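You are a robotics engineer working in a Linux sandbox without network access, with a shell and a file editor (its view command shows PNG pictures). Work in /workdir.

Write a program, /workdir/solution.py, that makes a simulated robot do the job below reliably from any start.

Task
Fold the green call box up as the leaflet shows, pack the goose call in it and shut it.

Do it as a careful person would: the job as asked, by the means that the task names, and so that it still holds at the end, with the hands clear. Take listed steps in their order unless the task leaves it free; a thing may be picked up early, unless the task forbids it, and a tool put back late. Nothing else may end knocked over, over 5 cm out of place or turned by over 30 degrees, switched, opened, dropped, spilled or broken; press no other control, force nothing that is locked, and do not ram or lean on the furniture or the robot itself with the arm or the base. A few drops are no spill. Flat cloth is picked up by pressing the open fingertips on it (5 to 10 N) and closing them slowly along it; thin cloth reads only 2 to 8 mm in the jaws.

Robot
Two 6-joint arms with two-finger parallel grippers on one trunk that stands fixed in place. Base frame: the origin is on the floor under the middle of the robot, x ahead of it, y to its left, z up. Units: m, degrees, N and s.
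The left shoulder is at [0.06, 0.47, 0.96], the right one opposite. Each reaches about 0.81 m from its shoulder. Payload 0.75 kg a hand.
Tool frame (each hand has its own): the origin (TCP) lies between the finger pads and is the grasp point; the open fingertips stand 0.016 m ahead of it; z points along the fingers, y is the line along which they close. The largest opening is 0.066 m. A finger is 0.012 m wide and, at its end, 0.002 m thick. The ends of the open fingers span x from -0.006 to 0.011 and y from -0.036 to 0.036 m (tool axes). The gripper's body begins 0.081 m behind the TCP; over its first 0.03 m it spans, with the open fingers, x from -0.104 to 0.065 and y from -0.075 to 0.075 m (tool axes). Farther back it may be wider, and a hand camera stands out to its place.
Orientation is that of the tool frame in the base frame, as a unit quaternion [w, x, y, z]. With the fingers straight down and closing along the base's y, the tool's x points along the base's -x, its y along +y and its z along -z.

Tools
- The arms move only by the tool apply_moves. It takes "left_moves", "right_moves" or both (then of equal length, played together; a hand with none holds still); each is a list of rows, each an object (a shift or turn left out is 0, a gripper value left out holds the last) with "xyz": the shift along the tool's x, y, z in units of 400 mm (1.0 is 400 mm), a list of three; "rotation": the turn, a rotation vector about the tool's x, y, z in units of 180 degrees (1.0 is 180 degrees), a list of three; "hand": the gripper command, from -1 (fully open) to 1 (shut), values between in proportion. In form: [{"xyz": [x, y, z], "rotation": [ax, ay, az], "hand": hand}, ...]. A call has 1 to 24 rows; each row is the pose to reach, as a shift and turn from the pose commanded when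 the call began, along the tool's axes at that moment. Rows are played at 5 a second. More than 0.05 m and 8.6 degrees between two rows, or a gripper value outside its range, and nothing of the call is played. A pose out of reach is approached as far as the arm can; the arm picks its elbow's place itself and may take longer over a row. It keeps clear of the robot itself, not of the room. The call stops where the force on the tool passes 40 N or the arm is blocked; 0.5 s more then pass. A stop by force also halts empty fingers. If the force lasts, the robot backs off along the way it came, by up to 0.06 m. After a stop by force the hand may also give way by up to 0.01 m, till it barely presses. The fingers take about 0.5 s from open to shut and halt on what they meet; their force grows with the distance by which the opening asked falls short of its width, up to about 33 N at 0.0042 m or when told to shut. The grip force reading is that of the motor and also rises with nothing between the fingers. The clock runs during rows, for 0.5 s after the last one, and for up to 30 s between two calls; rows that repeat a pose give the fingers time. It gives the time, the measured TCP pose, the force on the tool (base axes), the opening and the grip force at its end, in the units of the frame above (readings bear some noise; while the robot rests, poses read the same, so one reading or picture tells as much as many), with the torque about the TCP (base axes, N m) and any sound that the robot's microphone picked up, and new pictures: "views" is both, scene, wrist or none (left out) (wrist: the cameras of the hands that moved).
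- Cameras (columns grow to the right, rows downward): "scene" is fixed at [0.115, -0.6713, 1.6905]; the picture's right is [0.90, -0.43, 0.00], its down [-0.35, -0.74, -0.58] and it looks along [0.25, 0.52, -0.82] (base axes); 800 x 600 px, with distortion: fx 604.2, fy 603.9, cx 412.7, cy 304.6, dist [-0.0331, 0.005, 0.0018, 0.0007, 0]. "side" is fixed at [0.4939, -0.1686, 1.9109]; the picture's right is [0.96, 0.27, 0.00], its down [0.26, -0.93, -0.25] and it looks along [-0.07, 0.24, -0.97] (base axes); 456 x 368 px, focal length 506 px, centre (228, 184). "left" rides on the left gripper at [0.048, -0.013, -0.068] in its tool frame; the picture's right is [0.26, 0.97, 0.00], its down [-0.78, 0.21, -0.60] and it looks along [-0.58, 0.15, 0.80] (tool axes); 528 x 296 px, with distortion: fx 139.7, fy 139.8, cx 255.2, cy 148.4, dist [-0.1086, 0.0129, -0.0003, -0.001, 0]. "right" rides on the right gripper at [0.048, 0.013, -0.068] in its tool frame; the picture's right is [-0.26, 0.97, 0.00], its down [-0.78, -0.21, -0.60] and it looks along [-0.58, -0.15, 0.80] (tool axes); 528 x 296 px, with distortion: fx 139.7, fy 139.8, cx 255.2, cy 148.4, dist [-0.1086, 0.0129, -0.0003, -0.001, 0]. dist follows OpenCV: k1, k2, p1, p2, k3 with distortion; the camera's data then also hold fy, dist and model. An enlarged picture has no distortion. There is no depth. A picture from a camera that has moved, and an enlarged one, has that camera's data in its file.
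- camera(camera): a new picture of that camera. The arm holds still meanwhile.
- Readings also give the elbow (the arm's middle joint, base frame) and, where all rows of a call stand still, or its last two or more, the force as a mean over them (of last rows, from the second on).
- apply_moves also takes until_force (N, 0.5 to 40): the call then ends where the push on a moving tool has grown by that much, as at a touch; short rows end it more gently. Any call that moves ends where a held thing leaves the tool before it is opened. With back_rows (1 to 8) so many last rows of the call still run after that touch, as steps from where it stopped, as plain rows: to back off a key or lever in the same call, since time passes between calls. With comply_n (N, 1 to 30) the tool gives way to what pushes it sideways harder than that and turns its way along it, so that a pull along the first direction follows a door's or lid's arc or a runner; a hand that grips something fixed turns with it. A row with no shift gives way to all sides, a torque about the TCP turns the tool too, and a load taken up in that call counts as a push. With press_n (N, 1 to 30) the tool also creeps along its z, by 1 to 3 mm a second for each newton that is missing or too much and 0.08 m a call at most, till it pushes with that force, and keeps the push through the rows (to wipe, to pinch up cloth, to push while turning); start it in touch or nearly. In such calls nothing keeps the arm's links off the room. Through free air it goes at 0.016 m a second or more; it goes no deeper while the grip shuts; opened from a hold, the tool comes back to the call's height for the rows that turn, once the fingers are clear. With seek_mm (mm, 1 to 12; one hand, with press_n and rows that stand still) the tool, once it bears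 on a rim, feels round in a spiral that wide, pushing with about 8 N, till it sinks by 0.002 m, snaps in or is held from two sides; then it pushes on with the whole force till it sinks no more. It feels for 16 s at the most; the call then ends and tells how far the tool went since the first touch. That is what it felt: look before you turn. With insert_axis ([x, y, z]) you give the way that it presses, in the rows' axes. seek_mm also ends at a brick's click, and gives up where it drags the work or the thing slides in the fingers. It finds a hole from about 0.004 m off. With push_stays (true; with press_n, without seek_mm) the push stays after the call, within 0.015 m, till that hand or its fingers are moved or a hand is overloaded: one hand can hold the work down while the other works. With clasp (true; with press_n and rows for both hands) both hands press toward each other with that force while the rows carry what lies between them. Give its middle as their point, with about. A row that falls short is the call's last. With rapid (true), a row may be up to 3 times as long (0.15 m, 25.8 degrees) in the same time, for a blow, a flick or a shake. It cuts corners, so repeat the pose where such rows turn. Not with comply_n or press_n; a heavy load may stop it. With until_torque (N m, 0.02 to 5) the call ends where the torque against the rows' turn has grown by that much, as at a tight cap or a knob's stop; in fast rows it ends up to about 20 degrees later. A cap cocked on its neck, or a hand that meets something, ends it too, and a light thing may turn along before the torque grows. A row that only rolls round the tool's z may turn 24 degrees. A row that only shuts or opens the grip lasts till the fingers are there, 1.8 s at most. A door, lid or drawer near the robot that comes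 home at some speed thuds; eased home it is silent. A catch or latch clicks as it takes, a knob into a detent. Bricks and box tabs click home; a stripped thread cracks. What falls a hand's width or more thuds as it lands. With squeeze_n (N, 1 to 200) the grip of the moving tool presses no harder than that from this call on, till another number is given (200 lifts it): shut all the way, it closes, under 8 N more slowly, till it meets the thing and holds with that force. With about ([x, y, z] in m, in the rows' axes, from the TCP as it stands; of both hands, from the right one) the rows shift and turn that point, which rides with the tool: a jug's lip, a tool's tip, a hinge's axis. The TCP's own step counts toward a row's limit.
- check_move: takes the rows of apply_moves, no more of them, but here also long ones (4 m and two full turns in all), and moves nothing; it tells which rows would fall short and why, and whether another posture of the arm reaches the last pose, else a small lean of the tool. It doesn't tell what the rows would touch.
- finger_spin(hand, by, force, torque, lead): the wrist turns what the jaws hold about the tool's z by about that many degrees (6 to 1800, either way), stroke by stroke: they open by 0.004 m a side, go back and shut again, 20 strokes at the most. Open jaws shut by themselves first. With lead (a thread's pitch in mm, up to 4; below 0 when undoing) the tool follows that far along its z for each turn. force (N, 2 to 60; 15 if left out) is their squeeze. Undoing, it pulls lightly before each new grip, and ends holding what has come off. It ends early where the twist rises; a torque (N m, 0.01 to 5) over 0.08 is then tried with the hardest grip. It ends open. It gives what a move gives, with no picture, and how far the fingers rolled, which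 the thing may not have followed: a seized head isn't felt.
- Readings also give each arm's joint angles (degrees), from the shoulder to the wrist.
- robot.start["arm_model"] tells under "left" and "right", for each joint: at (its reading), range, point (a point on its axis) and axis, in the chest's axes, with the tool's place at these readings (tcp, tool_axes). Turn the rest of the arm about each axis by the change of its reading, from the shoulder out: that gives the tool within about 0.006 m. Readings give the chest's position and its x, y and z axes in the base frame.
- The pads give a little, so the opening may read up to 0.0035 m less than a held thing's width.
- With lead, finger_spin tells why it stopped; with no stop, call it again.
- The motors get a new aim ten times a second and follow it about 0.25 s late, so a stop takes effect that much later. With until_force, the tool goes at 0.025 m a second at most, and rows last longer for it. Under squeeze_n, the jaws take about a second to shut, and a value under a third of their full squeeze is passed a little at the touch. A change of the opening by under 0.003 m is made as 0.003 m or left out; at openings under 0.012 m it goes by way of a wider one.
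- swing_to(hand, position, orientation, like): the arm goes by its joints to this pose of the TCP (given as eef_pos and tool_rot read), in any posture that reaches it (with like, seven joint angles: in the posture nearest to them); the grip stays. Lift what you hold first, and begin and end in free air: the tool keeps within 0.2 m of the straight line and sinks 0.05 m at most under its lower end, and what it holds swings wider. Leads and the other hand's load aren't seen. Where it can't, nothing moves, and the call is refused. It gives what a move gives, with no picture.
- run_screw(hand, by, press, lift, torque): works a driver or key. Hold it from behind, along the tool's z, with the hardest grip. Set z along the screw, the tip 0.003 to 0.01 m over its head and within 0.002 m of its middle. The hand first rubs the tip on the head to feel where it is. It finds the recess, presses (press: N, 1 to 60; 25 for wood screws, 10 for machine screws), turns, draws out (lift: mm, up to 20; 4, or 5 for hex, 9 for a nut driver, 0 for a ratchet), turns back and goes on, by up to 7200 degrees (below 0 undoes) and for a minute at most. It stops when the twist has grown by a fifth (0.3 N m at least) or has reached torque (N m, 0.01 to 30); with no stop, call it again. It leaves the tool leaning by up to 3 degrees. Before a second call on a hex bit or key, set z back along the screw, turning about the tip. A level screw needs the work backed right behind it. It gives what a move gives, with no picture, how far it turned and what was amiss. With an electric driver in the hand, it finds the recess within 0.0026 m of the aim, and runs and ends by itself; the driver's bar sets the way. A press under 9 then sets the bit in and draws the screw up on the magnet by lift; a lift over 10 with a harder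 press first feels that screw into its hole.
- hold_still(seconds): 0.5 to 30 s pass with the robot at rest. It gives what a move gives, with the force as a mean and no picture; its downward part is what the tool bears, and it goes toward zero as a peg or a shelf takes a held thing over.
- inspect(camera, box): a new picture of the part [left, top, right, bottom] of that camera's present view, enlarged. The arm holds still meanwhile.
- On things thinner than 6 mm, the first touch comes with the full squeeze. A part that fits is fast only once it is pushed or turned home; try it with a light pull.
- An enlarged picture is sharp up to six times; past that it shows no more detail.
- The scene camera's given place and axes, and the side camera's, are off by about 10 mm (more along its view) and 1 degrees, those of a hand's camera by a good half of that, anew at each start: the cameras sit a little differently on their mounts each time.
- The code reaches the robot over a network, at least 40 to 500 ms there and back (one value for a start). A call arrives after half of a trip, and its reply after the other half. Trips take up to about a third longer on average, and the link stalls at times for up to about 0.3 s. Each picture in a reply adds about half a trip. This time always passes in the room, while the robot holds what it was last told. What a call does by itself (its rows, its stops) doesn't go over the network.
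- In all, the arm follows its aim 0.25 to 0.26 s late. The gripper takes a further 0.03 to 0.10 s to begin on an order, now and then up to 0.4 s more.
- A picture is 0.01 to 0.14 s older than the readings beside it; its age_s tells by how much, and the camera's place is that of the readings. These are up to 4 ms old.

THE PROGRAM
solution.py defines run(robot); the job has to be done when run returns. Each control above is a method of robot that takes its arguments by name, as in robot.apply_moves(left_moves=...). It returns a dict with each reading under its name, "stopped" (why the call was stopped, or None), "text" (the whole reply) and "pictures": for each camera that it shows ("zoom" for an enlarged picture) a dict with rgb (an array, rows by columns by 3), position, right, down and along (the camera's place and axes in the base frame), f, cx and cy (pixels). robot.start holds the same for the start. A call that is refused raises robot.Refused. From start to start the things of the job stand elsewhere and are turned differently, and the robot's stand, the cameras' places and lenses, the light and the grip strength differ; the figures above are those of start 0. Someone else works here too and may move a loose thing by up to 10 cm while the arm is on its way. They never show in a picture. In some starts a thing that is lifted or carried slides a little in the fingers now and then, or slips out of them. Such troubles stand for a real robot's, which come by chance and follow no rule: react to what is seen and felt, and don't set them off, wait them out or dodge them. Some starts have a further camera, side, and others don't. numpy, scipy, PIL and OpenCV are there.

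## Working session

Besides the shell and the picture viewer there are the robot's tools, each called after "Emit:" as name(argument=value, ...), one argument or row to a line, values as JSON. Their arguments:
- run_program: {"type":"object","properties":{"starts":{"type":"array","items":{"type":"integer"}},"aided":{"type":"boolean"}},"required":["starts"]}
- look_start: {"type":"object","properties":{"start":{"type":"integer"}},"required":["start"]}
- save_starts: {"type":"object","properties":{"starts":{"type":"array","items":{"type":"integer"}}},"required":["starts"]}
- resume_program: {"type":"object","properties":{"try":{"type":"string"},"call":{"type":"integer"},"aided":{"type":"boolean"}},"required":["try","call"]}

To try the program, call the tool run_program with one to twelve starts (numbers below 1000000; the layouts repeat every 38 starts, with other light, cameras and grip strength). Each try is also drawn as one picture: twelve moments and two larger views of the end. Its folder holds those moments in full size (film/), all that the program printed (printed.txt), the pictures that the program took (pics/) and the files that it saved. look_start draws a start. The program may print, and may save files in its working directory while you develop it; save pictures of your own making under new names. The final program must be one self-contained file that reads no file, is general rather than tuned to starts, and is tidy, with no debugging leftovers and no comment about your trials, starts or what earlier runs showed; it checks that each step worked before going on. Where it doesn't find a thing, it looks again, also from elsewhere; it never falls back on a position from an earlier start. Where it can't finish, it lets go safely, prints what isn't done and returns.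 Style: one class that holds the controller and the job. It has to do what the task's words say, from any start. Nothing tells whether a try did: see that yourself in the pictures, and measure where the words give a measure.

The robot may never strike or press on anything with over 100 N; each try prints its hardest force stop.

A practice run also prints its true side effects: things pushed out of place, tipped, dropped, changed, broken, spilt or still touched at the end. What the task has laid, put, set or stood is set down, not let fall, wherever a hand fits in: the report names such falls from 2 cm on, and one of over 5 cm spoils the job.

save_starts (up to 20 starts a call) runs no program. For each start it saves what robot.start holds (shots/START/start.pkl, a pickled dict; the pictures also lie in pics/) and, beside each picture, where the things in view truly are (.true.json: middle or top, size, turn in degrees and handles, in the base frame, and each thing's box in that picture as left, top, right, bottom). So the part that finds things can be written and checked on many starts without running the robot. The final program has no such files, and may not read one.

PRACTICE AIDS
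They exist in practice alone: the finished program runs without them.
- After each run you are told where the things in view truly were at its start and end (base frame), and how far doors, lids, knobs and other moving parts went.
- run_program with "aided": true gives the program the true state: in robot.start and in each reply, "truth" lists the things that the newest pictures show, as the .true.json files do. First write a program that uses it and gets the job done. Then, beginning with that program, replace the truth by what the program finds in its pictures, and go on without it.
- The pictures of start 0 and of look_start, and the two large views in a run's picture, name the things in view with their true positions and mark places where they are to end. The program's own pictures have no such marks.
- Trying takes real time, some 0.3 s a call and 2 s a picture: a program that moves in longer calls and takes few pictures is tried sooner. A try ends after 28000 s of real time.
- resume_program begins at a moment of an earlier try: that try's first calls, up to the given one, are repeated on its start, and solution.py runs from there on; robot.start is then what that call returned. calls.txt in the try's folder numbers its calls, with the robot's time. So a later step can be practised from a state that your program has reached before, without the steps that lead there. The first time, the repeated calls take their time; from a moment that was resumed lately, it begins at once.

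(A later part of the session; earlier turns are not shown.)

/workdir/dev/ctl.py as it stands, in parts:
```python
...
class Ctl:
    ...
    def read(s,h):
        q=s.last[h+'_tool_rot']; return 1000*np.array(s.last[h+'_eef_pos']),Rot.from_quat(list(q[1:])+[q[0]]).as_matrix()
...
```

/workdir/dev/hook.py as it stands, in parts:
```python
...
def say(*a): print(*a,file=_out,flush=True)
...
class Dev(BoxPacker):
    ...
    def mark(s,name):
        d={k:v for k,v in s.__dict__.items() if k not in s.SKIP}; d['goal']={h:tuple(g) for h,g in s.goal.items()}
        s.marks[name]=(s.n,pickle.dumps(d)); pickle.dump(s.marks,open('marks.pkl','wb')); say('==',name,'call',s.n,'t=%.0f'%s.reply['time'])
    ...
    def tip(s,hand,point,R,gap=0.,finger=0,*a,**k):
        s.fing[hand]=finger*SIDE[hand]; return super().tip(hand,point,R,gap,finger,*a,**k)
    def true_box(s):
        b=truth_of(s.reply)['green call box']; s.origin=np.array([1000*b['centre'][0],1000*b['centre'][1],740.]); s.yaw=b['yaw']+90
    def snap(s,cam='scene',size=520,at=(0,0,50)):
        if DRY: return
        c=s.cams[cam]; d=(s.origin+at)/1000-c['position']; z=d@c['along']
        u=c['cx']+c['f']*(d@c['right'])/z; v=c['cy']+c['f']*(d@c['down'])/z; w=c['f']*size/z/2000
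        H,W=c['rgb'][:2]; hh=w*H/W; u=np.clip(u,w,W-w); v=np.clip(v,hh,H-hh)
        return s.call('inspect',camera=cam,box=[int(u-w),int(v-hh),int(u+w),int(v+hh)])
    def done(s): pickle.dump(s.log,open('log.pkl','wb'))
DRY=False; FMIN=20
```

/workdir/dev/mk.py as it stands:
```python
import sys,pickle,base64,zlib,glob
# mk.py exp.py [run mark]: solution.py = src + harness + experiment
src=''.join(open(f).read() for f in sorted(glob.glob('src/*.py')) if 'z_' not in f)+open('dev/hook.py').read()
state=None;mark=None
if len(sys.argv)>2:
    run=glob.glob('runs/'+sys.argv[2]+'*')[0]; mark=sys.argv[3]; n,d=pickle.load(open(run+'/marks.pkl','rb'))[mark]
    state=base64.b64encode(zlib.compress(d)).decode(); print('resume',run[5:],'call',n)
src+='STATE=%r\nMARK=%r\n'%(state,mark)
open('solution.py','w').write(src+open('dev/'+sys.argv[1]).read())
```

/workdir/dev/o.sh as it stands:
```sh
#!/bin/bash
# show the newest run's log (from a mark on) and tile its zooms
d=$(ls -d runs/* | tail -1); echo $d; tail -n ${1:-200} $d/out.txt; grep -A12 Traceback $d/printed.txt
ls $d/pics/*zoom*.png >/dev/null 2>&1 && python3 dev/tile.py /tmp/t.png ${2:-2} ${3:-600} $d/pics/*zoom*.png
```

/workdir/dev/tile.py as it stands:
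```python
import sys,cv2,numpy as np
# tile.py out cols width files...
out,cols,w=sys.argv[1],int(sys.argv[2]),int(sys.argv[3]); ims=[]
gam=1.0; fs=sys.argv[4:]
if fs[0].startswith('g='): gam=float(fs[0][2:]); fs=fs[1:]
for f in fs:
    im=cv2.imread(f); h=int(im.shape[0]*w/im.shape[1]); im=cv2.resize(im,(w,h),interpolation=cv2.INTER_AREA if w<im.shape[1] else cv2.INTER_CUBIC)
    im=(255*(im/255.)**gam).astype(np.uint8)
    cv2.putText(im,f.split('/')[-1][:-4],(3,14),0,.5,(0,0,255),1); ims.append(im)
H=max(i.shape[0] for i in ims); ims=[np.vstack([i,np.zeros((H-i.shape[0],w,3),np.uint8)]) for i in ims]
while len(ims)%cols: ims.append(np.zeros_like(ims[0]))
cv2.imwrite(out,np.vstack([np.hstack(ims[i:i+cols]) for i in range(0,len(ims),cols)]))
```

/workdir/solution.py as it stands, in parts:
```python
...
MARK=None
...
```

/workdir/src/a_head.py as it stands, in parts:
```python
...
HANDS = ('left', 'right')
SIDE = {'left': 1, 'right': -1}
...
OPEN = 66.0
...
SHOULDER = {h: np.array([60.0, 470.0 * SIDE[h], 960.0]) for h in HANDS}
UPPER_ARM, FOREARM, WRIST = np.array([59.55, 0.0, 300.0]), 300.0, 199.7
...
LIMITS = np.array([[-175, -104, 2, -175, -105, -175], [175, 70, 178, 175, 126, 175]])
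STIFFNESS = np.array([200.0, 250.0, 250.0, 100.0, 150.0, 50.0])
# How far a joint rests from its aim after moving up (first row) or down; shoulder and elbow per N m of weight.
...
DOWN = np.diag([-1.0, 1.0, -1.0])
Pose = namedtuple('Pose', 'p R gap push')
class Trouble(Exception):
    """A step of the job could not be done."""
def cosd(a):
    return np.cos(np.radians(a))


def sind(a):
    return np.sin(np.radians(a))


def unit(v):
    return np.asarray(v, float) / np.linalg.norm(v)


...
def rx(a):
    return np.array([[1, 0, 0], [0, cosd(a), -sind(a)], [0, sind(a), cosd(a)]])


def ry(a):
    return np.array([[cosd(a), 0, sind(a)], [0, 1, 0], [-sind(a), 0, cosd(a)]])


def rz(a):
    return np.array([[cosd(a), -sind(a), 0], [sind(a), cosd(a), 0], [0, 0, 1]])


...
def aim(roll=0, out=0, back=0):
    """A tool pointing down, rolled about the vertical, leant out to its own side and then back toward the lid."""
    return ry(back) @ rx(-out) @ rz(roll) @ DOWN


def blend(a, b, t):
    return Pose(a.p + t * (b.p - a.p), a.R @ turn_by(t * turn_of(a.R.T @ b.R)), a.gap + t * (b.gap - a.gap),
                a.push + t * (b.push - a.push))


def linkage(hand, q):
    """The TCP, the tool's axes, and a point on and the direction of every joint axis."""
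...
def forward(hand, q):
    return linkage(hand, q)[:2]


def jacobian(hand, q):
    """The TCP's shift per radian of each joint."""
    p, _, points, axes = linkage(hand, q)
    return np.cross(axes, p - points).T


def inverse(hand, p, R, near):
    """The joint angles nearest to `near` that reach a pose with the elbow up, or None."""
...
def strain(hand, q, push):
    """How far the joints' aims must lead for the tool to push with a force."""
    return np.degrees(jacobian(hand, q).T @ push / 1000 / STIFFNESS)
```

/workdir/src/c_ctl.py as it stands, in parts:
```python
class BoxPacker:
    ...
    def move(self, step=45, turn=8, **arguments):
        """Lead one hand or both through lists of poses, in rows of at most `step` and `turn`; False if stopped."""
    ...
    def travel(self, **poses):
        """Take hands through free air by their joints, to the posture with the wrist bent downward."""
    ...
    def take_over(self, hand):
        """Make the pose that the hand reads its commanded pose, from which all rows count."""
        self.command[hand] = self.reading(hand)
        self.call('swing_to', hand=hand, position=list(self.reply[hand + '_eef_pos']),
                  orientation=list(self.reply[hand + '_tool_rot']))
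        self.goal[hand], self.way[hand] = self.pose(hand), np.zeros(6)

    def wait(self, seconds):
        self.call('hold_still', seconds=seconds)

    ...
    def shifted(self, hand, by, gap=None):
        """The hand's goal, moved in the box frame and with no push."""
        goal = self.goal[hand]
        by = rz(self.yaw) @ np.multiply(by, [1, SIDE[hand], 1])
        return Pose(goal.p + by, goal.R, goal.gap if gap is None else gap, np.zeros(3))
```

```bash
cd /workdir && cat > dev/jl.py <<'EOF'
import sys,pickle,glob
exec(open('src/a_head.py').read())
np.set_printoptions(precision=2,suppress=True,linewidth=170)
f=lambda v,k=2:'['+' '.join('%*.*f'%(k+3,k,x) for x in v)+']'
h=sys.argv[2]; a,b=map(int,sys.argv[3:5]); last=None
for n,name,k,r,cmd,goal,*_ in pickle.load(open(glob.glob('runs/'+sys.argv[1]+'*')[0]+'/log.pkl','rb')):
    if name not in('apply_moves','hold_still'): continue
    q=np.delete(np.array(r[h+'_joint angles'],float),2); J=np.radians(jacobian(h,q))
    q=q+J.T@np.linalg.solve(J@J.T+2*np.eye(3),1000*np.array(r[h+'_eef_pos'])-forward(h,q)[0])
    qc=inverse(h,*cmd[h],q); ax=linkage(h,q)[3]
    tau=-(jacobian(h,q).T@r[h+'_wrist_force']/1000+ax@r[h+'_torque'])
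    if a<=n<=b: print(n,'dq',f(q-last,1),'e',f(qc-q),'tau',f(tau,1),'strain',f(strain(h,q,goal[h][3])[:3]))
    last=q
print(q)
EOF
python3 dev/jl.py 016 right 4 27;python3 dev/jl.py 016 left 4 14
```

```text
4 dq [-0.0  5.7  1.2  1.5 -6.9 -1.8] e [ 0.09 -0.06 -0.36 -0.02 -0.17  0.03] tau [ 0.0  2.4  1.4  0.0  0.1  0.1] strain [ 0.00  0.00  0.00]
5 dq [-0.0  1.1  0.4  0.1 -1.0 -0.2] e [ 0.10  1.09 -0.18  0.07 -0.18 -0.12] tau [ 0.4  7.3  1.8  0.0 -0.8  0.1] strain [ 0.00  1.07  0.56]
6 dq [-0.9 -0.3  0.5  1.1 -0.1 -2.8] e [-1.44 -0.89  0.45 -0.22 -0.39 -0.24] tau [-0.1  1.4  4.0 -0.1  2.0  0.0] strain [ 0.00  1.07  0.56]
7 dq [-3.5 -0.2  0.2  0.4  0.6 -3.0] e [-0.28 -0.73 -0.63  0.02 -0.23 -0.05] tau [-0.8 -1.0 -2.2 -0.3 -0.9 -0.1] strain [ 0.00  1.06  0.55]
8 dq [-0.7  0.7 -1.2  0.8  0.9 -2.8] e [-1.82  0.77 -0.43 -0.35 -0.28  0.26] tau [-2.8  5.9 -1.2 -0.6 -2.4  0.1] strain [ 0.00  1.07  0.55]
9 dq [-1.3  1.0 -2.1  0.4  1.3 -1.5] e [-2.54  0.77 -0.46 -0.54 -0.22 -0.28] tau [-3.5  5.3 -0.8 -1.0 -2.0 -0.0] strain [ 0.00  1.09  0.56]
10 dq [-2.1  1.6 -3.2 -0.2  1.9 -1.5] e [-2.18  0.70 -0.32 -0.40 -0.28 -0.28] tau [-2.6  4.5 -1.4 -0.8 -2.1 -0.0] strain [ 0.00  1.11  0.57]
11 dq [-1.7  1.8 -3.8 -0.3  2.0 -1.1] e [-1.91  0.87 -0.62 -0.90 -0.05 -0.11] tau [-2.8  6.1 -1.0 -0.9 -2.5 -0.1] strain [ 0.00  1.14  0.59]
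12 dq [-1.4  2.5 -5.2 -0.5  2.8 -0.3] e [-1.55  0.81 -0.38 -0.78 -0.19 -0.17] tau [-1.8  6.2 -0.7 -0.7 -2.4 -0.1] strain [ 0.00  1.18  0.61]
13 dq [-0.9  2.6 -5.3 -0.5  2.7 -0.1] e [-1.22  1.04 -0.78 -0.74  0.03  0.59] tau [-1.7  6.4 -0.8 -0.7 -2.6 -0.1] strain [ 0.00  1.21  0.63]
14 dq [-0.4  3.3 -6.7 -0.7  3.3  0.8] e [-0.99  0.96 -0.58 -0.56  0.05  0.41] tau [-1.2  6.3 -0.9 -0.5 -2.8 -0.1] strain [ 0.00  1.26  0.65]
15 dq [-1.0 -8.1 -1.7 -1.7  8.7  2.4] e [-0.02 -1.64 -1.43  0.14  0.42 -0.02] tau [ 0.1 -3.6 -1.8  0.1  0.1 -0.0] strain [ 0.00  0.00  0.00]
17 dq [ 9.7 -19.4 53.2 -23.2 -75.0 57.1] e [ 0.13 -1.83  0.18  0.38 -0.26 -0.48] tau [ 0.7 -2.9  1.0 -0.0 -0.2  0.1] strain [ 0.00  0.00  0.00]
18 dq [-0.1 10.3 -0.8  4.7 -9.4 -5.2] e [ 0.19 -0.15 -0.58  1.27 -0.46 -1.08] tau [ 0.5  1.1 -1.6  0.0 -0.3  0.1] strain [ 0.00  0.00  0.00]
19 dq [ 0.0  2.1 -1.3  0.8 -0.8 -0.7] e [ 0.27 -0.13 -0.84  0.73  0.03 -0.60] tau [ 0.2  2.7 -1.4  0.1 -0.1  0.1] strain [ 0.00  0.11  0.06]
20 dq [ 0.1  0.5 -1.5  0.0  1.2  0.2] e [ 0.29 -0.13 -0.82  0.01  0.14 -0.08] tau [-0.1  1.9 -2.7  0.1 -0.3  0.1] strain [ 0.01  0.07 -0.03]
21 dq [ 0.0  0.1 -0.6 -0.5  0.2  0.0] e [ 0.34 -2.08 -1.25  0.50 -0.87 -0.04] tau [ 1.2 -6.4 -6.5  0.0 -2.7  0.1] strain [ 0.09 -0.38 -0.82]
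22 dq [ 0.0 -0.2 -0.0 -0.0  0.2  0.0] e [ 0.32 -2.45 -0.47  0.36 -0.14  0.12] tau [ 0.6 -5.7 -1.9  0.1 -1.7  0.1] strain [ 0.09 -0.42 -0.85]
23 dq [ 0.0 -0.9  0.3 -0.0  0.4  0.2] e [ 0.30 -2.16 -0.75  0.21 -0.07  0.09] tau [ 0.4 -6.3 -2.3  0.1 -1.5  0.1] strain [ 0.09 -0.46 -0.87]
24 dq [ 0.1 -1.1 -0.2 -0.3  0.8  0.7] e [ 0.16 -1.84 -0.59  0.28 -0.25 -0.35] tau [-0.3 -4.7 -3.0  0.0 -1.3 -0.1] strain [ 0.09 -0.50 -0.92]
25 dq [ 0.0 -1.0 -0.7 -1.1  0.6  0.8] e [ 0.14 -1.65 -0.82  1.06  0.01 -0.79] tau [ 0.3 -5.0 -2.8 -0.1 -1.4 -0.1] strain [ 0.09 -0.53 -0.96]
26 dq [ 0.0 -0.5 -0.5 -0.3  1.0  0.4] e [ 0.15 -1.81 -0.53  1.01 -0.03 -0.80] tau [-0.5 -4.4 -2.7  0.0 -1.1 -0.1] strain [ 0.09 -0.50 -0.96]
27 dq [ 0.0 -0.7 -0.2 -0.2  0.9  0.4] e [ 0.16 -1.72 -0.69  0.82  0.07 -0.75] tau [ 0.0 -4.9 -3.0 -0.0 -1.3 -0.1] strain [ 0.10 -0.46 -0.96]
[ 57.08  28.8  117.08 -11.2  -17.61 101.6 ]
4 dq [ 0.0  4.9  0.9  1.3 -6.0 -2.1] e [-0.05 -0.24 -0.08  0.20 -0.26 -0.08] tau [-0.4  2.5  2.3 -0.3  0.5  0.0] strain [ 0.00  0.00  0.00]
5 dq [-0.1  0.9  0.4  0.5 -0.7 -0.6] e [ 0.09  1.12  0.14 -0.26 -0.47  0.19] tau [-0.5  9.4  1.6 -0.3 -1.9  0.1] strain [ 0.00  1.17  0.60]
6 dq [ 0.0 -2.9  5.9  0.8 -4.0 -0.9] e [ 0.09 -0.90  0.49 -0.27  0.37  0.02] tau [ 0.4  3.8  6.2 -0.4  2.7  0.0] strain [ 0.00  1.13  0.58]
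7 dq [ 0.1 -2.8  5.8  0.8 -2.9 -0.6] e [ 0.61 -0.88  0.56 -0.28  0.23 -0.03] tau [ 0.9  3.9  5.9 -0.2  2.4  0.0] strain [ 0.00  1.08  0.56]
8 dq [ 0.5 -2.5  5.3  0.8 -2.7 -0.4] e [ 0.99 -0.88  0.59 -0.30  0.15  0.23] tau [ 1.9  3.0  5.7  0.1  2.6  0.1] strain [ 0.00  1.04  0.54]
9 dq [ 1.0 -2.2  4.5  0.3 -2.5  0.8] e [ 1.41 -0.89  0.69  0.09  0.04  0.39] tau [ 2.1  3.2  5.3  0.2  2.2  0.2] strain [ 0.00  1.00  0.52]
10 dq [ 1.8 -2.0  4.0  0.7 -2.3  0.8] e [ 1.51 -0.79  0.61 -0.10  0.04  0.74] tau [ 2.3  3.5  5.3  0.3  2.1  0.2] strain [ 0.00  0.97  0.50]
11 dq [ 2.5 -1.5  3.1 -0.0 -2.0  2.3] e [ 1.45 -0.73  0.52  0.16  0.12  0.35] tau [ 2.2  3.0  5.1  0.0  2.1 -0.1] strain [ 0.00  0.94  0.49]
12 dq [ 2.7 -1.1  2.1 -0.2 -1.2  2.4] e [ 1.54 -0.67  0.53 -0.34 -0.24  0.63] tau [ 1.7  2.3  4.2 -0.0  1.7 -0.1] strain [ 0.00  0.92  0.48]
13 dq [ 3.2 -0.6  1.3 -0.4 -1.3  3.3] e [ 1.40 -0.54  0.30 -0.46  0.00  0.71] tau [ 2.0  2.4  4.1  0.1  1.7 -0.1] strain [ 0.00  0.91  0.48]
14 dq [ 4.6 -0.2  0.3 -1.5 -0.5  4.8] e [-0.04 -0.38 -0.65  0.09  0.01 -0.20] tau [-0.2  0.3 -1.5  0.1 -0.8  0.1] strain [ 0.00  0.91  0.48]
[37.81 45.57 87.9  50.6  50.28 68.1 ]
```

```bash
cd /workdir && sed -i 's/STIFFNESS = np.array(\[200.0, 250.0, 250.0, 100.0, 150.0, 50.0\])/STIFFNESS = np.array([80.0, 210.0, 250.0, 70.0, 170.0, 50.0])/' src/a_head.py && cat > dev/s3.py <<'EOF'
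def wall(sign, r, a):
    n=np.array([-sign*sind(a),0,cosd(a)])
    return np.array([sign*(51.5+r*cosd(a)),0,1.5+r*sind(a)])-1.5*n, n
def moment(a): return .95*np.radians(min(a,14+.43*(a-14)))
def run(robot):
    global FMIN; FMIN=0
    c=Dev(robot)
    H=aim(0,0,35); V=np.array([0,22,0])
    hold=lambda w,f=0:c.tip('left',(-10,-22,w),H,60,push=(0,0,-f))
    for trial,(lean,Fr,top) in enumerate(((15,10,12),(15,16,12),(40,16,12),(15,16,35))):
        R=aim(90,0,-lean)
        fin=lambda p,gap=30,push=(0,0,0):c.tip('right',p+V,R,gap,1,push)
        if trial==0:
            c.travel(left=hold(70),right=fin([-125,0,70]))
            c.move(left=[hold(12)],right=[fin([-125,0,10])])
            c.move(step=4,left=[hold(3,14)])
        else: c.move(right=[fin([-125,0,30]),fin([-125,0,10])])
        if not DRY: c.true_box()
        say('trial',lean,Fr)
        c.move(step=3,right=[fin([-120,0,0],push=(0,0,-2)),fin([-113,0,0],push=(2,0,-1))])
        c.move(step=3,right=[fin([-112,0,0],push=(Fr/2,0,-1)),fin([-112,0,0],push=(Fr,0,0))])
        P=[]
        for a in np.arange(3,top+1,3):
            p,n=wall(-1,60.5,a); P.append(fin(p,30,n*moment(a)/.06+Fr*np.array([cosd(a),0,-sind(a)])))
        c.move(right=P)
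        c.wait(2)
        c.move(right=[c.shifted('right',(-10,0,0))])
    c.done()
EOF
python3 dev/mk.py s3.py 016 turned && python3 dev/dry.py 8
```

```text
resume 016_start8 call 16
  #16 {'hands': 19}
  #30 {'right singular': 4, 'right jump': -62}
  #31 {'right singular': 10}
  #32 {'right singular': 11}
  #33 {'right singular': 9}
  #35 {'right singular': 10}
  #36 {'right jump': -68, 'right singular': 4}
time 41 calls 26
```

Emit:
resume_program(
  try="016_start8",
  call=16,
  aided=true,
)

```text
start 8: the program ran to its end; ended at 66 s after 26 calls; force stops 0; side effects: call box is still touched; picture: runs/017_start8/film.png
truly, at the start (base frame, m): green call box middle [0.348, 0.035, 0.741], turned -90.0 degrees; goose call middle [0.434, -0.28, 0.756], turned -23.0 degrees; green call box inside top [0.352, 0.035, 0.743], turned -90.0 degrees; green call box left outer wall middle [0.348, 0.164, 0.741], turned to -0.0 degrees (shut 90.0, open 0.0); green call box left front ear middle [0.267, 0.153, 0.741], turned to -0.0 degrees (shut 90.0, open 0.0); green call box left wall top middle [0.348, 0.198, 0.741], turned to -0.0 degrees (shut 90.0, open 0.0); green call box left back ear middle [0.428, 0.152, 0.741], turned to 0.0 degrees (shut 90.0, open 0.0); green call box front wall middle [0.266, 0.035, 0.741], turned to 0.0 degrees (shut 90.0, open 0.0); green call box left inner wall middle [0.348, 0.231, 0.741], turned to -0.0 degrees (shut 90.0, open 0.0); green call box right inner wall middle [0.347, -0.161, 0.741], turned to -0.0 degrees (shut 90.0, open 0.0); green call box right wall top middle [0.347, -0.128, 0.741], turned to -0.0 degrees (shut 90.0, open 0.0); green call box back wall middle [0.43, 0.035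, 0.741], turned to -0.0 degrees (shut 90.0, open 0.0); green call box right outer wall middle [0.347, -0.094, 0.741], turned to -0.0 degrees (shut 90.0, open 0.0); green call box right front ear middle [0.267, -0.082, 0.741], turned to -0.0 degrees (shut 90.0, open 0.0); green call box left lid wing middle [0.51, 0.144, 0.741], turned to 0.0 degrees (shut 90.0, open 0.0); green call box right back ear middle [0.428, -0.083, 0.741], turned to 0.0 degrees (shut 90.0, open 0.0)
truly, at the end (base frame, m): green call box middle [0.349, 0.064, 0.741], turned -27.0 degrees; goose call middle [0.434, -0.28, 0.756], turned -23.0 degrees; green call box inside top [0.351, 0.067, 0.743], turned -27.0 degrees; green call box front wall middle [0.311, -0.009, 0.741], turned to 0.0 degrees (shut 90.0, open 0.0); green call box back wall middle [0.387, 0.137, 0.741], turned to 0.0 degrees (shut 90.0, open 0.0); green call box right outer wall middle [0.463, 0.004, 0.742], turned to 0.1 degrees (shut 90.0, open 0.0); green call box right front ear middle [0.416, -0.062, 0.742], turned to 0.0 degrees (shut 90.0, open 0.0); green call box right back ear middle [0.49, 0.081, 0.742], turned to 0.2 degrees (shut 90.0, open 0.0); green call box right wall top middle [0.494, -0.011, 0.742], turned to -0.0 degrees (shut 90.0, open 0.0); green call box left outer wall middle [0.234, 0.123, 0.742], turned to 0.1 degrees (shut 90.0, open 0.0); green call box left back ear middle [0.282, 0.189, 0.742], turned to 0.1 degrees (shut 90.0, open 0.0); green call box lid middle [0.424, 0.208, 0.741], turned to -0.0 degrees (shut 90.0, open 0.0); green call box left front ear middle [0.208, 0.046, 0.742], turned to 0.1 degrees (shut 90.0, open 0.0); green call box right inner wall middle [0.523,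 -0.026, 0.742], turned to -0.0 degrees (shut 90.0, open 0.0); green call box right lid wing middle [0.521, 0.158, 0.742], turned to 0.1 degrees (shut 90.0, open 0.0); green call box left wall top middle [0.204, 0.139, 0.742], turned to 0.0 degrees (shut 90.0, open 0.0)
truly, parts that move: green call box left outer wall turns from 90 (shut) to 0 (open) degrees: -0 at the start, -0 to 0.1 on the way, 0.1 at the end; green call box left front ear turns from 90 (shut) to 0 (open) degrees: -0 at the start, -0 to 0.1 on the way, 0.1 at the end; green call box left wall top turns from 90 (shut) to 0 (open) degrees: -0 at the start, -0 to -0 on the way, 0 at the end; green call box left back ear turns from 90 (shut) to 0 (open) degrees: 0 at the start, 0 to 0.1 on the way, 0.1 at the end; green call box front wall turns from 90 (shut) to 0 (open) degrees: 0 at the start, 0 to 12.6 on the way, 0 at the end; green call box left inner wall turns from 90 (shut) to 0 (open) degrees: -0 at the start, -0 to -0 on the way, 0 at the end; green call box right inner wall turns from 90 (shut) to 0 (open) degrees: -0 at the start, -0 to -0 on the way, -0 at the end; green call box right wall top turns from 90 (shut) to 0 (open) degrees: -0 at the start, -0 to -0 on the way, -0 at the end
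```

```bash
cd /workdir && dev/o.sh
```

```text
runs/017_start8
#17 L[-9 -21 69] e[1 1 -1] F[3 13 3] R[-124 22 69] e[1 -0 -1] F[14 2 -5] | box=(348,64,742,62)
#18 L[-9 -22 10] e[1 0 -2] F[3 11 4] R[-125 21 10] e[0 -1 0] F[2 -1 3] |
#19 L[-8 -22 5] e[2 0 2] F[2 5 28] | box=(348,64,741,62)
trial 15 10
#20 R[-112 22 -0] e[1 -0 -0] F[-11 -1 4] |
#21 R[-111 21 1] e[1 -0 1] F[-5 2 -8] |
#22 R[-109 21 14] e[2 -1 1] F[-4 1 -12] | F=12
#23 | F=13 box=(349,64,741,62)
#24 R[-120 22 12] e[1 0 -1] F[14 1 -7] | F=0
#25 R[-128 22 9] e[-3 0 -1] F[2 0 4] |
trial 15 16
#26 R[-113 21 -0] e[0 -0 -0] F[-11 -1 4] | box=(349,64,741,63)
#27 R[-110 21 1] e[1 -1 1] F[-11 -1 -11] | F=1
#28 R[-93 21 29] e[17 -2 17] F[3 1 -8] | F=0
#29 |
#30 R[-120 22 13] e[1 -0 0] F[14 2 -9] |
#31 R[-125 22 25] e[3 0 15] F[11 2 -8] | right hand out of reach, approached as far as the arm can: row 4 (row 4: the arm can't take that pose from this posture; short by 0.005 m and 5.0 degrees)
trial 40 16
#32 R[-105 23 15] e[7 1 15] F[-8 -2 5] |
#33 R[-87 20 35] e[23 -2 35] F[0 2 -8] |
#34 R[-90 19 45] e[19 -3 32] F[8 0 -9] |
#35 |
#36 R[-113 23 29] e[7 1 16] F[8 2 -7] |
#37 R[-116 25 29] e[1 3 21] F[1 2 -7] | right hand out of reach, approached as far as the arm can: row 2 (row 2: the arm can't take that pose from this posture; short by 0.006 m and 9.0 degrees)
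trial 15 16
#38 R[-113 23 31] e[-8 1 33] F[2 0 -4] | right hand out of reach, approached as far as the arm can: row 1 (row 1: the arm can't take that pose from this posture; short by 0.005 m and 1.0 degrees)
#39 R[-111 23 33] e[-7 1 35] F[1 0 -2] | right hand out of reach, approached as far as the arm can: row 1 (row 1: the arm can't take that pose from this posture; short by 0.006 m and 1.0 degrees)
#40 R[-110 23 33] e[-15 1 3] F[-1 0 -1] | right hand out of reach, approached as far as the arm can: row 1 (row 1: the arm can't take that pose from this posture; short by 0.013 m and 6.0 degrees)
#41 |
#42 R[-111 24 49] e[9 0 15] F[11 0 -8] |
```

```bash
cd /workdir && cat > src/b_card.py <<'EOF'


# The blank: the left half of its outline, and places where a fingertip can press on it.
OUTLINE = np.array([(-112, 0), (-112, 95), (-110, 95), (-108.5, 117), (-95.5, 141.8), (-52.6, 141.8), (-52.6, 159.3),
                    (-48.3, 159.3), (-45.6, 224.3), (45.6, 224.3), (48.3, 159.3), (52.6, 159.3), (52.6, 141.8),
                    (95.5, 141.8), (108.5, 117), (112, 90), (120.5, 104), (128, 115), (141, 127), (156.5, 138.3),
                    (187, 138.3), (204.5, 87), (212, 82), (244, 82), (260, 75), (266, 60), (266, 0)])
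OUTLINE = np.vstack([OUTLINE, OUTLINE[::-1] * [1, -1]])
PINS = [(u, s * v) for u, v in ((80, 115), (-80, 115), (20, 135), (15, 190), (170, 110), (175, 65), (238, 45),
                                (-85, 65), (80, 65)) for s in (1, -1)]
DECK = 250  # the fingertips keep this far ahead of the robot
EOF
cat > src/e_fold.py <<'EOF'

    # ---------------------------------------------------------------- turning the flat blank

    def pin(self, hand, origin, yaw, place, height, push=(0, 0, 0)):
        """The shut fingertips over a place of the blank, when that lies at this origin and yaw."""
        p = origin + rz(yaw) @ [*place, height]
        R = ry(np.clip((340 - p[0]) / 10, -15, 10)) @ rx(-18 * SIDE[hand]) @ DOWN
        return Pose(p - R @ [2.5, 0, 16], R, 0.0, np.asarray(push, float))

    def drag(self, origin, yaw):
        """Slide the blank toward an origin and yaw under one fingertip of each hand, as far as one stroke goes."""
        def extent(angle):
            return (OUTLINE @ rz(angle)[0, :2]).max()

        limit = max(560, self.origin[0] + extent(self.yaw) - 20)
        path = [(self.origin, self.yaw)]
        for t in np.linspace(0, 1, 21)[1:]:
            o, a = self.origin + t * (origin - self.origin), self.yaw + t * (yaw - self.yaw)
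            path.append((np.r_[max(min(o[0], limit - extent(a)), min(path[-1][0][0] + 15, 270)), o[1:]], a))

        def strokes(hand, place):
            for i, (o, a) in enumerate(path):
                pose = self.pin(hand, o, a, place, 3)
                wrist = pose.p - WRIST * pose.R[:, 2] - SHOULDER[hand]
                if pose.p[0] < DECK or not 250 < np.linalg.norm(wrist) < 575:
                    return i
            return len(path)

        def merit(pair):
            count = min(reach[h][place] for h, place in zip(HANDS, pair))
            apart = [rz(a)[:2, :2] @ np.subtract(*pair) for _, a in path[:count]]
            count = next((i for i, d in enumerate(apart) if d[1] < 60 or np.hypot(*d) < 220), count)
            return count, np.hypot(*np.subtract(*pair))

        reach = {h: {place: strokes(h, place) for place in PINS} for h in HANDS}
        pair = max(((a, b) for a in PINS for b in PINS), key=merit)
        path, places = path[:merit(pair)[0]], dict(zip(HANDS, pair))
        if len(path) < 2:
            raise Trouble('the blank lies where the hands cannot turn it')
        self.travel(**{h: self.pin(h, *path[0], places[h], 70) for h in HANDS})
        self.move(**{h: [self.pin(h, *path[0], places[h], 12)] for h in HANDS})
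        routes = {}
        for h in HANDS:
            track = [self.pin(h, *stage, places[h], 3, (0, 0, -8)) for stage in path]
            routes[h] = [blend(self.goal[h], track[0], 0.7), track[0], track[0]]
            for a, b in zip(track, track[1:]):
                routes[h].append(b._replace(push=b.push + 3.5 * unit(b.p - a.p + 1e-9)))
            routes[h] += [track[-1], self.pin(h, *path[-1], places[h], 15), self.pin(h, *path[-1], places[h], 80)]
        self.move(step=25, **routes)
        self.origin, self.yaw = path[-1]
EOF
cat > dev/s3.py <<'EOF'
def wall(sign, r, a):
    n=np.array([-sign*sind(a),0,cosd(a)])
    return np.array([sign*(51.5+r*cosd(a)),0,1.5+r*sind(a)])-1.5*n, n
def moment(a): return .95*np.radians(min(a,14+.43*(a-14)))
def run(robot):
    global FMIN; FMIN=0
    c=Dev(robot)
    if not MARK:
        c.offset={'left':np.array([1.16,.55,-.64,-2.62,.07,.9]),'right':np.array([.42,.36,-.42,-1.25,-.12,-2.7])}
        for h in HANDS: c.take_over(h)
        c.true_box()
        for i in range(3):
            if abs(c.yaw-95)<6: break
            c.drag(np.array([335,50,740.]),95)
            if not DRY: c.true_box()
        c.mark('turned')
    H=aim(0,0,35); V=np.array([0,22,0])
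    hold=lambda w,f=0:c.tip('left',(-10,-22,w),H,60,push=(0,0,-f))
    for trial,(lean,Fr,top) in enumerate(((45,10,12),(45,15,12),(20,10,12),(20,15,12),(45,12,30))):
        R=aim(90,0,-lean)
        fin=lambda p,gap=50,push=(0,0,0):c.tip('right',p+V,R,gap,1,push)
        if trial==0:
            c.travel(left=hold(70),right=fin([-125,0,70]))
            c.move(left=[hold(12)],right=[fin([-125,0,10])])
            c.move(step=4,left=[hold(3,14)])
        else: c.move(right=[fin([-125,0,30]),fin([-125,0,10])])
        if not DRY: c.true_box()
        say('trial',lean,Fr)
        w=2*sind(lean)
        c.move(step=3,right=[fin([-120,0,w],push=(0,0,-2)),fin([-113,0,w],push=(2,0,-1)),fin([-112,0,w],push=(Fr/2,0,-2)),fin([-112,0,w],push=(Fr,0,-2))])
        P=[]
        for a in np.arange(0,top+1,3):
            p,n=wall(-1,60.5,a); P.append(fin(p+w*n,50,n*moment(a)/.06+Fr*np.array([cosd(a),0,-sind(a)])))
        c.move(right=P)
        c.move(right=[c.shifted('right',(-10,0,0))])
    c.done()
EOF
python3 dev/mk.py s3.py && python3 dev/dry.py 8
```

```text
== turned call 6 t=10
  #21 {'hands': 18}
  #22 {'hands': 17}
time 48 calls 28
```

Emit:
run_program(
  starts=[8],
  aided=true,
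)

```text
start 8: the program ran to its end; ended at 64 s after 32 calls; force stops 0; side effects: call box is still touched; picture: runs/018_start8/film.png
truly, at the start (base frame, m): green call box middle [0.348, 0.035, 0.741], turned -90.0 degrees; goose call middle [0.434, -0.28, 0.756], turned -23.0 degrees; green call box inside top [0.352, 0.035, 0.743], turned -90.0 degrees; green call box left outer wall middle [0.348, 0.164, 0.741], turned to -0.0 degrees (shut 90.0, open 0.0); green call box left front ear middle [0.267, 0.153, 0.741], turned to -0.0 degrees (shut 90.0, open 0.0); green call box left wall top middle [0.348, 0.198, 0.741], turned to -0.0 degrees (shut 90.0, open 0.0); green call box left back ear middle [0.428, 0.152, 0.741], turned to 0.0 degrees (shut 90.0, open 0.0); green call box front wall middle [0.266, 0.035, 0.741], turned to 0.0 degrees (shut 90.0, open 0.0); green call box left inner wall middle [0.348, 0.231, 0.741], turned to -0.0 degrees (shut 90.0, open 0.0); green call box right inner wall middle [0.347, -0.161, 0.741], turned to -0.0 degrees (shut 90.0, open 0.0); green call box right wall top middle [0.347, -0.128, 0.741], turned to -0.0 degrees (shut 90.0, open 0.0); green call box back wall middle [0.43, 0.035, 0.741], turned to -0.0 degrees (shut 90.0, open 0.0); green call box right outer wall middle [0.347, -0.094, 0.741], turned to -0.0 degrees (shut 90.0, open 0.0); green call box right front ear middle [0.267, -0.082, 0.741], turned to -0.0 degrees (shut 90.0, open 0.0); green call box left lid wing middle [0.51, 0.144, 0.741], turned to 0.0 degrees (shut 90.0, open 0.0); green call box right back ear middle [0.428, -0.083, 0.741], turned to 0.0 degrees (shut 90.0, open 0.0)
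truly, at the end (base frame, m): green call box middle [0.338, 0.053, 0.741], turned 3.0 degrees; goose call middle [0.434, -0.28, 0.756], turned -23.0 degrees; green call box inside top [0.338, 0.057, 0.743], turned 3.0 degrees; green call box front wall middle [0.343, -0.029, 0.746], turned to 8.7 degrees (shut 90.0, open 0.0); green call box back wall middle [0.333, 0.135, 0.742], turned to 0.0 degrees (shut 90.0, open 0.0); green call box right outer wall middle [0.467, 0.06, 0.742], turned to 0.0 degrees (shut 90.0, open 0.0); green call box right front ear middle [0.46, -0.021, 0.746], turned to 0.0 degrees (shut 90.0, open 0.0); green call box right back ear middle [0.451, 0.14, 0.742], turned to 0.2 degrees (shut 90.0, open 0.0); green call box right wall top middle [0.5, 0.062, 0.742], turned to 0.0 degrees (shut 90.0, open 0.0); green call box left outer wall middle [0.209, 0.045, 0.742], turned to 0.0 degrees (shut 90.0, open 0.0); green call box left front ear middle [0.225, -0.034, 0.746], turned to 0.2 degrees (shut 90.0, open 0.0); green call box left back ear middle [0.216, 0.126, 0.742], turned to 0.2 degrees (shut 90.0, open 0.0); green call box lid middle [0.329, 0.215, 0.742], turned to 0.0 degrees (shut 90.0, open 0.0); green call box right inner wall middle [0.533, 0.064, 0.742], turned to 0.0 degrees (shut 90.0, open 0.0); green call box right lid wing middle [0.438, 0.221, 0.742], turned to 0.2 degrees (shut 90.0, open 0.0); green call box left wall top middle [0.175, 0.043, 0.742], turned to 0.0 degrees (shut 90.0, open 0.0)
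truly, parts that move: green call box left outer wall turns from 90 (shut) to 0 (open) degrees: -0 at the start, -0 to -0 on the way, 0 at the end; green call box left front ear turns from 90 (shut) to 0 (open) degrees: -0 at the start, -0 to 0.2 on the way, 0.2 at the end; green call box left wall top turns from 90 (shut) to 0 (open) degrees: -0 at the start, -0 to -0 on the way, 0 at the end; green call box left back ear turns from 90 (shut) to 0 (open) degrees: 0 at the start, 0 to 0.2 on the way, 0.2 at the end; green call box front wall turns from 90 (shut) to 0 (open) degrees: 0 at the start, 0 to 29.6 on the way, 8.7 at the end; green call box left inner wall turns from 90 (shut) to 0 (open) degrees: -0 at the start, -0 to -0 on the way, -0 at the end; green call box right inner wall turns from 90 (shut) to 0 (open) degrees: -0 at the start, -0 to -0 on the way, 0 at the end; green call box right wall top turns from 90 (shut) to 0 (open) degrees: -0 at the start, -0 to -0 on the way, 0 at the end
```

```bash
cd /workdir && dev/o.sh
```

```text
runs/018_start8
#1 | box=(348,35,741,0)
#2 |
#3 L[178 64 72] e[3 -1 2] g0.0 F[-2 2 4] R[-81 116 70] e[-1 0 -0] g0.0 F[1 -1 5] |
#4 L[174 66 11] e[-1 1 -1] g0.0 F[2 -3 4] R[-81 116 11] e[-1 1 -1] g0.0 F[1 -0 5] |
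#5 L[-92 182 4] e[1 -1 1] g0.0 F[8 -3 1] R[112 57 3] e[4 3 -0] g0.0 F[-9 13 14] | box=(334,61,742,83)
#6 L[-94 184 78] e[-1 0 -2] g0.0 F[-2 0 -8] R[111 56 83] e[2 1 3] g0.0 F[4 -1 -8] | box=(333,61,742,83)
#7 L[238 44 70] e[-0 -1 0] g0.0 F[-1 -8 -1] R[-81 114 71] e[-1 -1 1] g0.0 F[15 10 -5] |
#8 L[237 46 12] e[-1 0 0] g0.0 F[1 -4 4] R[-82 113 9] e[-2 -2 -3] g0.0 F[-1 -1 3] |
#9 L[215 90 3] e[2 -2 0] g0.0 F[3 1 2] R[-66 133 3] e[-1 2 -0] g0.0 F[8 5 16] | box=(338,54,742,94)
#10 L[213 93 80] e[0 0 -0] g0.0 F[1 1 -8] R[-65 133 83] e[1 3 3] g0.0 F[3 2 -7] | box=(337,53,742,93)
== turned call 10 t=23
#11 L[-10 -20 70] e[0 2 -0] F[8 7 5] R[-125 23 70] e[1 1 -0] F[8 10 -7] |
#12 L[-11 -20 10] e[-1 2 -2] F[7 6 6] R[-125 23 12] e[0 1 1] F[-6 -7 5] |
#13 L[-10 -21 6] e[-0 1 2] F[8 4 32] | box=(337,53,741,93)
trial 45 10
#14 R[-112 23 1] e[1 1 -0] F[-9 0 -6] |
#15 R[-110 23 15] e[1 1 1] F[-0 12 -13] | F=11
#16 R[-121 20 13] e[-1 -2 -1] F[7 9 -10] | F=0
#17 R[-126 23 9] e[-1 1 -1] F[-6 -6 5] |
trial 45 15
#18 R[-111 24 1] e[1 2 -0] F[-9 8 -10] |
#19 R[-110 23 14] e[1 1 0] F[-6 8 -13] | F=12 box=(338,53,741,93)
#20 R[-121 21 13] e[-0 -1 -1] F[7 8 -10] | F=0
#21 R[-126 18 8] e[-1 -4 -3] F[-5 -3 4] |
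trial 20 10
#22 R[-112 21 0] e[0 -1 -1] F[-11 -2 -6] |
#23 R[-101 18 18] e[9 -4 5] F[2 3 -8] |
#24 R[-123 25 12] e[-2 3 -1] F[10 11 -7] |
#25 R[-126 22 10] e[-1 0 -0] F[2 2 4] |
trial 20 15
#26 R[-111 20 0] e[1 -2 -0] F[-20 -5 -5] | F=1
#27 R[-110 20 11] e[1 -2 -2] F[-13 0 -12] | F=11
#28 R[-122 25 14] e[-1 3 0] F[11 9 -6] | F=0
#29 R[-124 27 13] e[1 4 3] F[-1 -1 5] |
trial 45 12
#30 R[-112 23 1] e[0 1 -0] F[-12 0 -6] |
#31 R[-103 23 32] e[1 1 1] F[-13 -1 -6] | F=30
#32 R[-114 21 31] e[-0 -1 -0] F[7 9 -9] | F=9
```

```bash
cd /workdir && cat >> src/b_card.py <<'EOF'
FRONT, BACK, WALL, LID, FLAP = -1, 1, 61.0, 99.5, 54.0


def moment(angle):
    """The moment (N mm) of a long crease that is bent this far for the first time."""
    return 950 * np.radians(min(angle, 14 + 0.43 * (angle - 14)))


def along(end, angle):
    """The direction up the front or back wall, and its inward normal, when it is folded by an angle."""
    return np.array([end * cosd(angle), 0, sind(angle)]), np.array([-end * sind(angle), 0, cosd(angle)])


def on_wall(end, radius, angle, v=0.0):
    """A place on the outer face of the front or back wall."""
    up, inward = along(end, angle)
    return [end * 51.5, v, 1.5] + radius * up - 1.5 * inward
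EOF
cat >> src/e_fold.py <<'EOF'

    # ---------------------------------------------------------------- the front and back walls

    def blade(self, end, point, gap, lean=45, push=(0, 0, 0)):
        """The lower fingertip of the hand that works at this end of the box, leaning away from it."""
        return self.tip('left' if end == BACK else 'right', point, aim(-90 * end, 0, lean * end), gap, 1, push)

    def pry(self, end, length, angle, force, v=0.0):
        """Press a fingertip against the card's edge and raise it, so that it stays off the table."""
        hand, out = 'left' if end == BACK else 'right', np.array([end, 0, 0])
        edge = on_wall(end, length, 0, v) + [0, 0, 1.4]
        self.move(**{hand: [self.blade(end, edge + 13 * out + [0, 0, 10], 50)]})
        self.move(step=3, **{hand: [self.blade(end, edge + gone * out, 50, push=[-end * f, 0, -2])
                                    for gone, f in ((8, 0), (1, 2), (0, force / 2), (0, force))]})
        route = []
        for a in np.arange(0, angle + 1, 3):
            up, inward = along(end, a)
            route.append(self.blade(end, on_wall(end, length - a * (length - WALL) / 800, a, v) + 1.4 * inward, 50,
                                    push=inward * moment(a) / length - force * up))
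        self.move(**{hand: route})
        self.move(**{hand: [self.shifted(hand, 12 * out)]})

    def bend(self, end, angle, radius, gap=0, lean=50, v=22):
        return self.blade(end, on_wall(end, radius, angle, -end * v), gap, lean,
                          along(end, angle)[1] * moment(angle) / radius)

    def fold_front(self):
        def holder(height, force=0):
            return self.tip('left', (0, -22, height), aim(0, 0, 35), 60, push=(0, 0, -force))

        self.travel(left=holder(70), right=self.blade(FRONT, (-125, 22, 70), 50))
        self.move(left=[holder(15)])
        self.move(step=4, left=[holder(6, 14)])
        self.pry(FRONT, WALL - 0.5, 33, 13, 22)
        self.move(step=6, right=[self.blade(FRONT, (u, 22, w), 50) for u, w in ((-122, 12), (-120, 2.5), (-101, 2.5))])
        self.mark('under')
        route = [self.blade(FRONT, on_wall(FRONT, WALL, a, 22) + [9, 0, -7.5], 45, 45,
                            along(FRONT, a)[1] * moment(a) / WALL) for a in (15, 23, 31)]
        self.move(right=route)
        for angles in ((40, 50, 60), (70, 80, 90), (100, 110, 120), (128, 134, 140)):
            self.move(right=[self.bend(FRONT, a, 49, 25, min(40 + a / 10, 52)) for a in angles])
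        self.move(right=[self.bend(FRONT, 140, 49, 0, 52)], left=[holder(12), self.shifted('left', (60, 0, 90))])

    def fold_back(self):
        def lid(a):
            up, inward = along(BACK, 1.66 * a)
            return self.blade(BACK, on_wall(BACK, WALL, a) + 92 * up, OPEN, 45, inward * moment(a) / 150)

        self.travel(left=self.blade(BACK, (280, 0, 70), 50))
        self.pry(BACK, WALL + LID + FLAP, 33, 7)
        self.move(step=15, left=[self.blade(BACK, (u, 0, w), OPEN) for u, w in ((280, 60), (280, 12), (276, 3))])
        self.mark('flap')
        self.move(step=8, left=[self.blade(BACK, (212, 0, 3), OPEN)])
        self.move(left=[lid(25)], step=15)
        self.move(left=[lid(a) for a in range(32, 73, 8)], step=15)
        self.snap()
        self.move(left=[lid(a) for a in (60, 48, 36, 30)] + [self.blade(BACK, (235, 0, 150), OPEN),
                        self.blade(BACK, (240, -22, 100), 0, 50), self.blade(BACK, (235, -22, 25), 0, 50)], step=25)
        self.mark('lid')
        self.move(left=[self.blade(BACK, (110, -22, 25), 0, 50)], step=15)
        for angles in ((50, 60, 70), (80, 90, 100), (110, 120), (128, 135, 142)):
            self.move(left=[self.bend(BACK, a, 53) for a in angles])
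        self.snap()
        self.mark('both')
        self.wait(15)
        self.move(left=[self.bend(BACK, a, 53)._replace(push=np.zeros(3) if a < 95 else self.bend(BACK, a, 53).push * (a - 90) / 60)
                        for a in range(135, 60, -10)],
                  right=[self.bend(FRONT, a, 49, 0, 52)._replace(push=np.zeros(3) if a < 95 else self.bend(FRONT, a, 49).push * (a - 90) / 60)
                         for a in range(135, 60, -10)])
        self.move(left=[self.shifted('left', (60, 0, 20))], right=[self.shifted('right', (-40, 0, 40))])
EOF
cat > dev/s4.py <<'EOF'
def run(robot):
    global FMIN; FMIN=12
    c=Dev(robot)
    c.fold_front(); c.mark('front')
    c.fold_back(); c.snap(); c.mark('walls')
    c.done()
EOF
python3 dev/mk.py s4.py 018 turned && python3 dev/dry.py 8
```

```text
resume 018_start8 call 10
== under call 18 t=16
  #20 {'hands': 18}
  #21 {'hands': 15}
  #22 {'hands': 5}
  #23 {'hands': 3, 'right table': 8}
== front call 24 t=24
== flap call 30 t=37
== lid call 34 t=49
  #38 {'hands': 13}
== both call 39 t=57
  #40 {'hands': 12}
== walls call 42 t=76
time 76 calls 32
```

```bash
cd /workdir && sed -i "s/return self.tip('left', (0, -22, height)/return self.tip('left', (5, -22, height)/" src/e_fold.py && python3 dev/mk.py s4.py 018 turned
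```

```text
resume 018_start8 call 10
```

Emit:
resume_program(
  try="018_start8",
  call=10,
  aided=true,
)

```text
start 8: the program ran to its end; ended at 103 s after 35 calls; force stops 1, the hardest at 40 N; side effects: none; picture: runs/019_start8/film.png
truly, at the start (base frame, m): green call box middle [0.348, 0.035, 0.741], turned -90.0 degrees; goose call middle [0.434, -0.28, 0.756], turned -23.0 degrees; green call box inside top [0.352, 0.035, 0.743], turned -90.0 degrees; green call box left outer wall middle [0.348, 0.164, 0.741], turned to -0.0 degrees (shut 90.0, open 0.0); green call box left front ear middle [0.267, 0.153, 0.741], turned to -0.0 degrees (shut 90.0, open 0.0); green call box left wall top middle [0.348, 0.198, 0.741], turned to -0.0 degrees (shut 90.0, open 0.0); green call box left back ear middle [0.428, 0.152, 0.741], turned to 0.0 degrees (shut 90.0, open 0.0); green call box front wall middle [0.266, 0.035, 0.741], turned to 0.0 degrees (shut 90.0, open 0.0); green call box left inner wall middle [0.348, 0.231, 0.741], turned to -0.0 degrees (shut 90.0, open 0.0); green call box right inner wall middle [0.347, -0.161, 0.741], turned to -0.0 degrees (shut 90.0, open 0.0); green call box right wall top middle [0.347, -0.128, 0.741], turned to -0.0 degrees (shut 90.0, open 0.0); green call box back wall middle [0.43, 0.035, 0.741], turned to -0.0 degrees (shut 90.0, open 0.0); green call box right outer wall middle [0.347, -0.094, 0.741], turned to -0.0 degrees (shut 90.0, open 0.0); green call box right front ear middle [0.267, -0.082, 0.741], turned to -0.0 degrees (shut 90.0, open 0.0); green call box left lid wing middle [0.51, 0.144, 0.741], turned to 0.0 degrees (shut 90.0, open 0.0); green call box right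 back ear middle [0.428, -0.083, 0.741], turned to 0.0 degrees (shut 90.0, open 0.0)
truly, at the end (base frame, m): green call box middle [0.349, 0.042, 0.742], turned 1.0 degrees; goose call middle [0.434, -0.28, 0.756], turned -23.0 degrees; green call box inside top [0.349, 0.046, 0.743], turned 1.0 degrees; green call box lid middle [0.347, 0.122, 0.847], turned to -18.0 degrees (shut 90.0, open 0.0); green call box front wall middle [0.35, -0.035, 0.758], turned to 33.5 degrees (shut 90.0, open 0.0); green call box tuck flap middle [0.347, 0.154, 0.917], turned to -0.6 degrees (shut 90.0, open 0.0); green call box back wall middle [0.348, 0.097, 0.772], turned to 83.2 degrees (shut 90.0, open 0.0); green call box right lid wing middle [0.457, 0.123, 0.848], turned to 0.2 degrees (shut 90.0, open 0.0); green call box right front ear middle [0.467, -0.032, 0.758], turned to 0.0 degrees (shut 90.0, open 0.0); green call box left lid wing middle [0.238, 0.12, 0.847], turned to 0.1 degrees (shut 90.0, open 0.0); green call box right back ear middle [0.465, 0.102, 0.77], turned to -7.8 degrees (shut 90.0, open 0.0); green call box left front ear middle [0.232, -0.035, 0.758], turned to 0.2 degrees (shut 90.0, open 0.0); green call box left back ear middle [0.23, 0.098, 0.77], turned to -7.8 degrees (shut 90.0, open 0.0); green call box right outer wall middle [0.478, 0.044, 0.742], turned to 0.0 degrees (shut 90.0, open 0.0); green call box right wall top middle [0.511, 0.045, 0.742], turned to 0.2 degrees (shut 90.0, open 0.0); green call box left outer wall middle [0.22, 0.04, 0.741], turned to -0.0 degrees (shut 90.0, open 0.0)
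truly, parts that move: green call box left outer wall turns from 90 (shut) to 0 (open) degrees: -0 at the start, -0 to 0.7 on the way, -0 at the end; green call box left front ear turns from 90 (shut) to 0 (open) degrees: -0 at the start, -0 to 0.2 on the way, 0.2 at the end; green call box left wall top turns from 90 (shut) to 0 (open) degrees: -0 at the start, -0 to -0 on the way, -0 at the end; green call box left back ear turns from 90 (shut) to 0 (open) degrees: 0 at the start, -20.2 to 0.2 on the way, -7.8 at the end; green call box front wall turns from 90 (shut) to 0 (open) degrees: 0 at the start, 0 to 77.2 on the way, 33.5 at the end; green call box left inner wall turns from 90 (shut) to 0 (open) degrees: -0 at the start, -0 to -0 on the way, 0 at the end; green call box right inner wall turns from 90 (shut) to 0 (open) degrees: -0 at the start, -0 to -0 on the way, 0 at the end; green call box right wall top turns from 90 (shut) to 0 (open) degrees: -0 at the start, -0 to 0.2 on the way, 0.2 at the end
```

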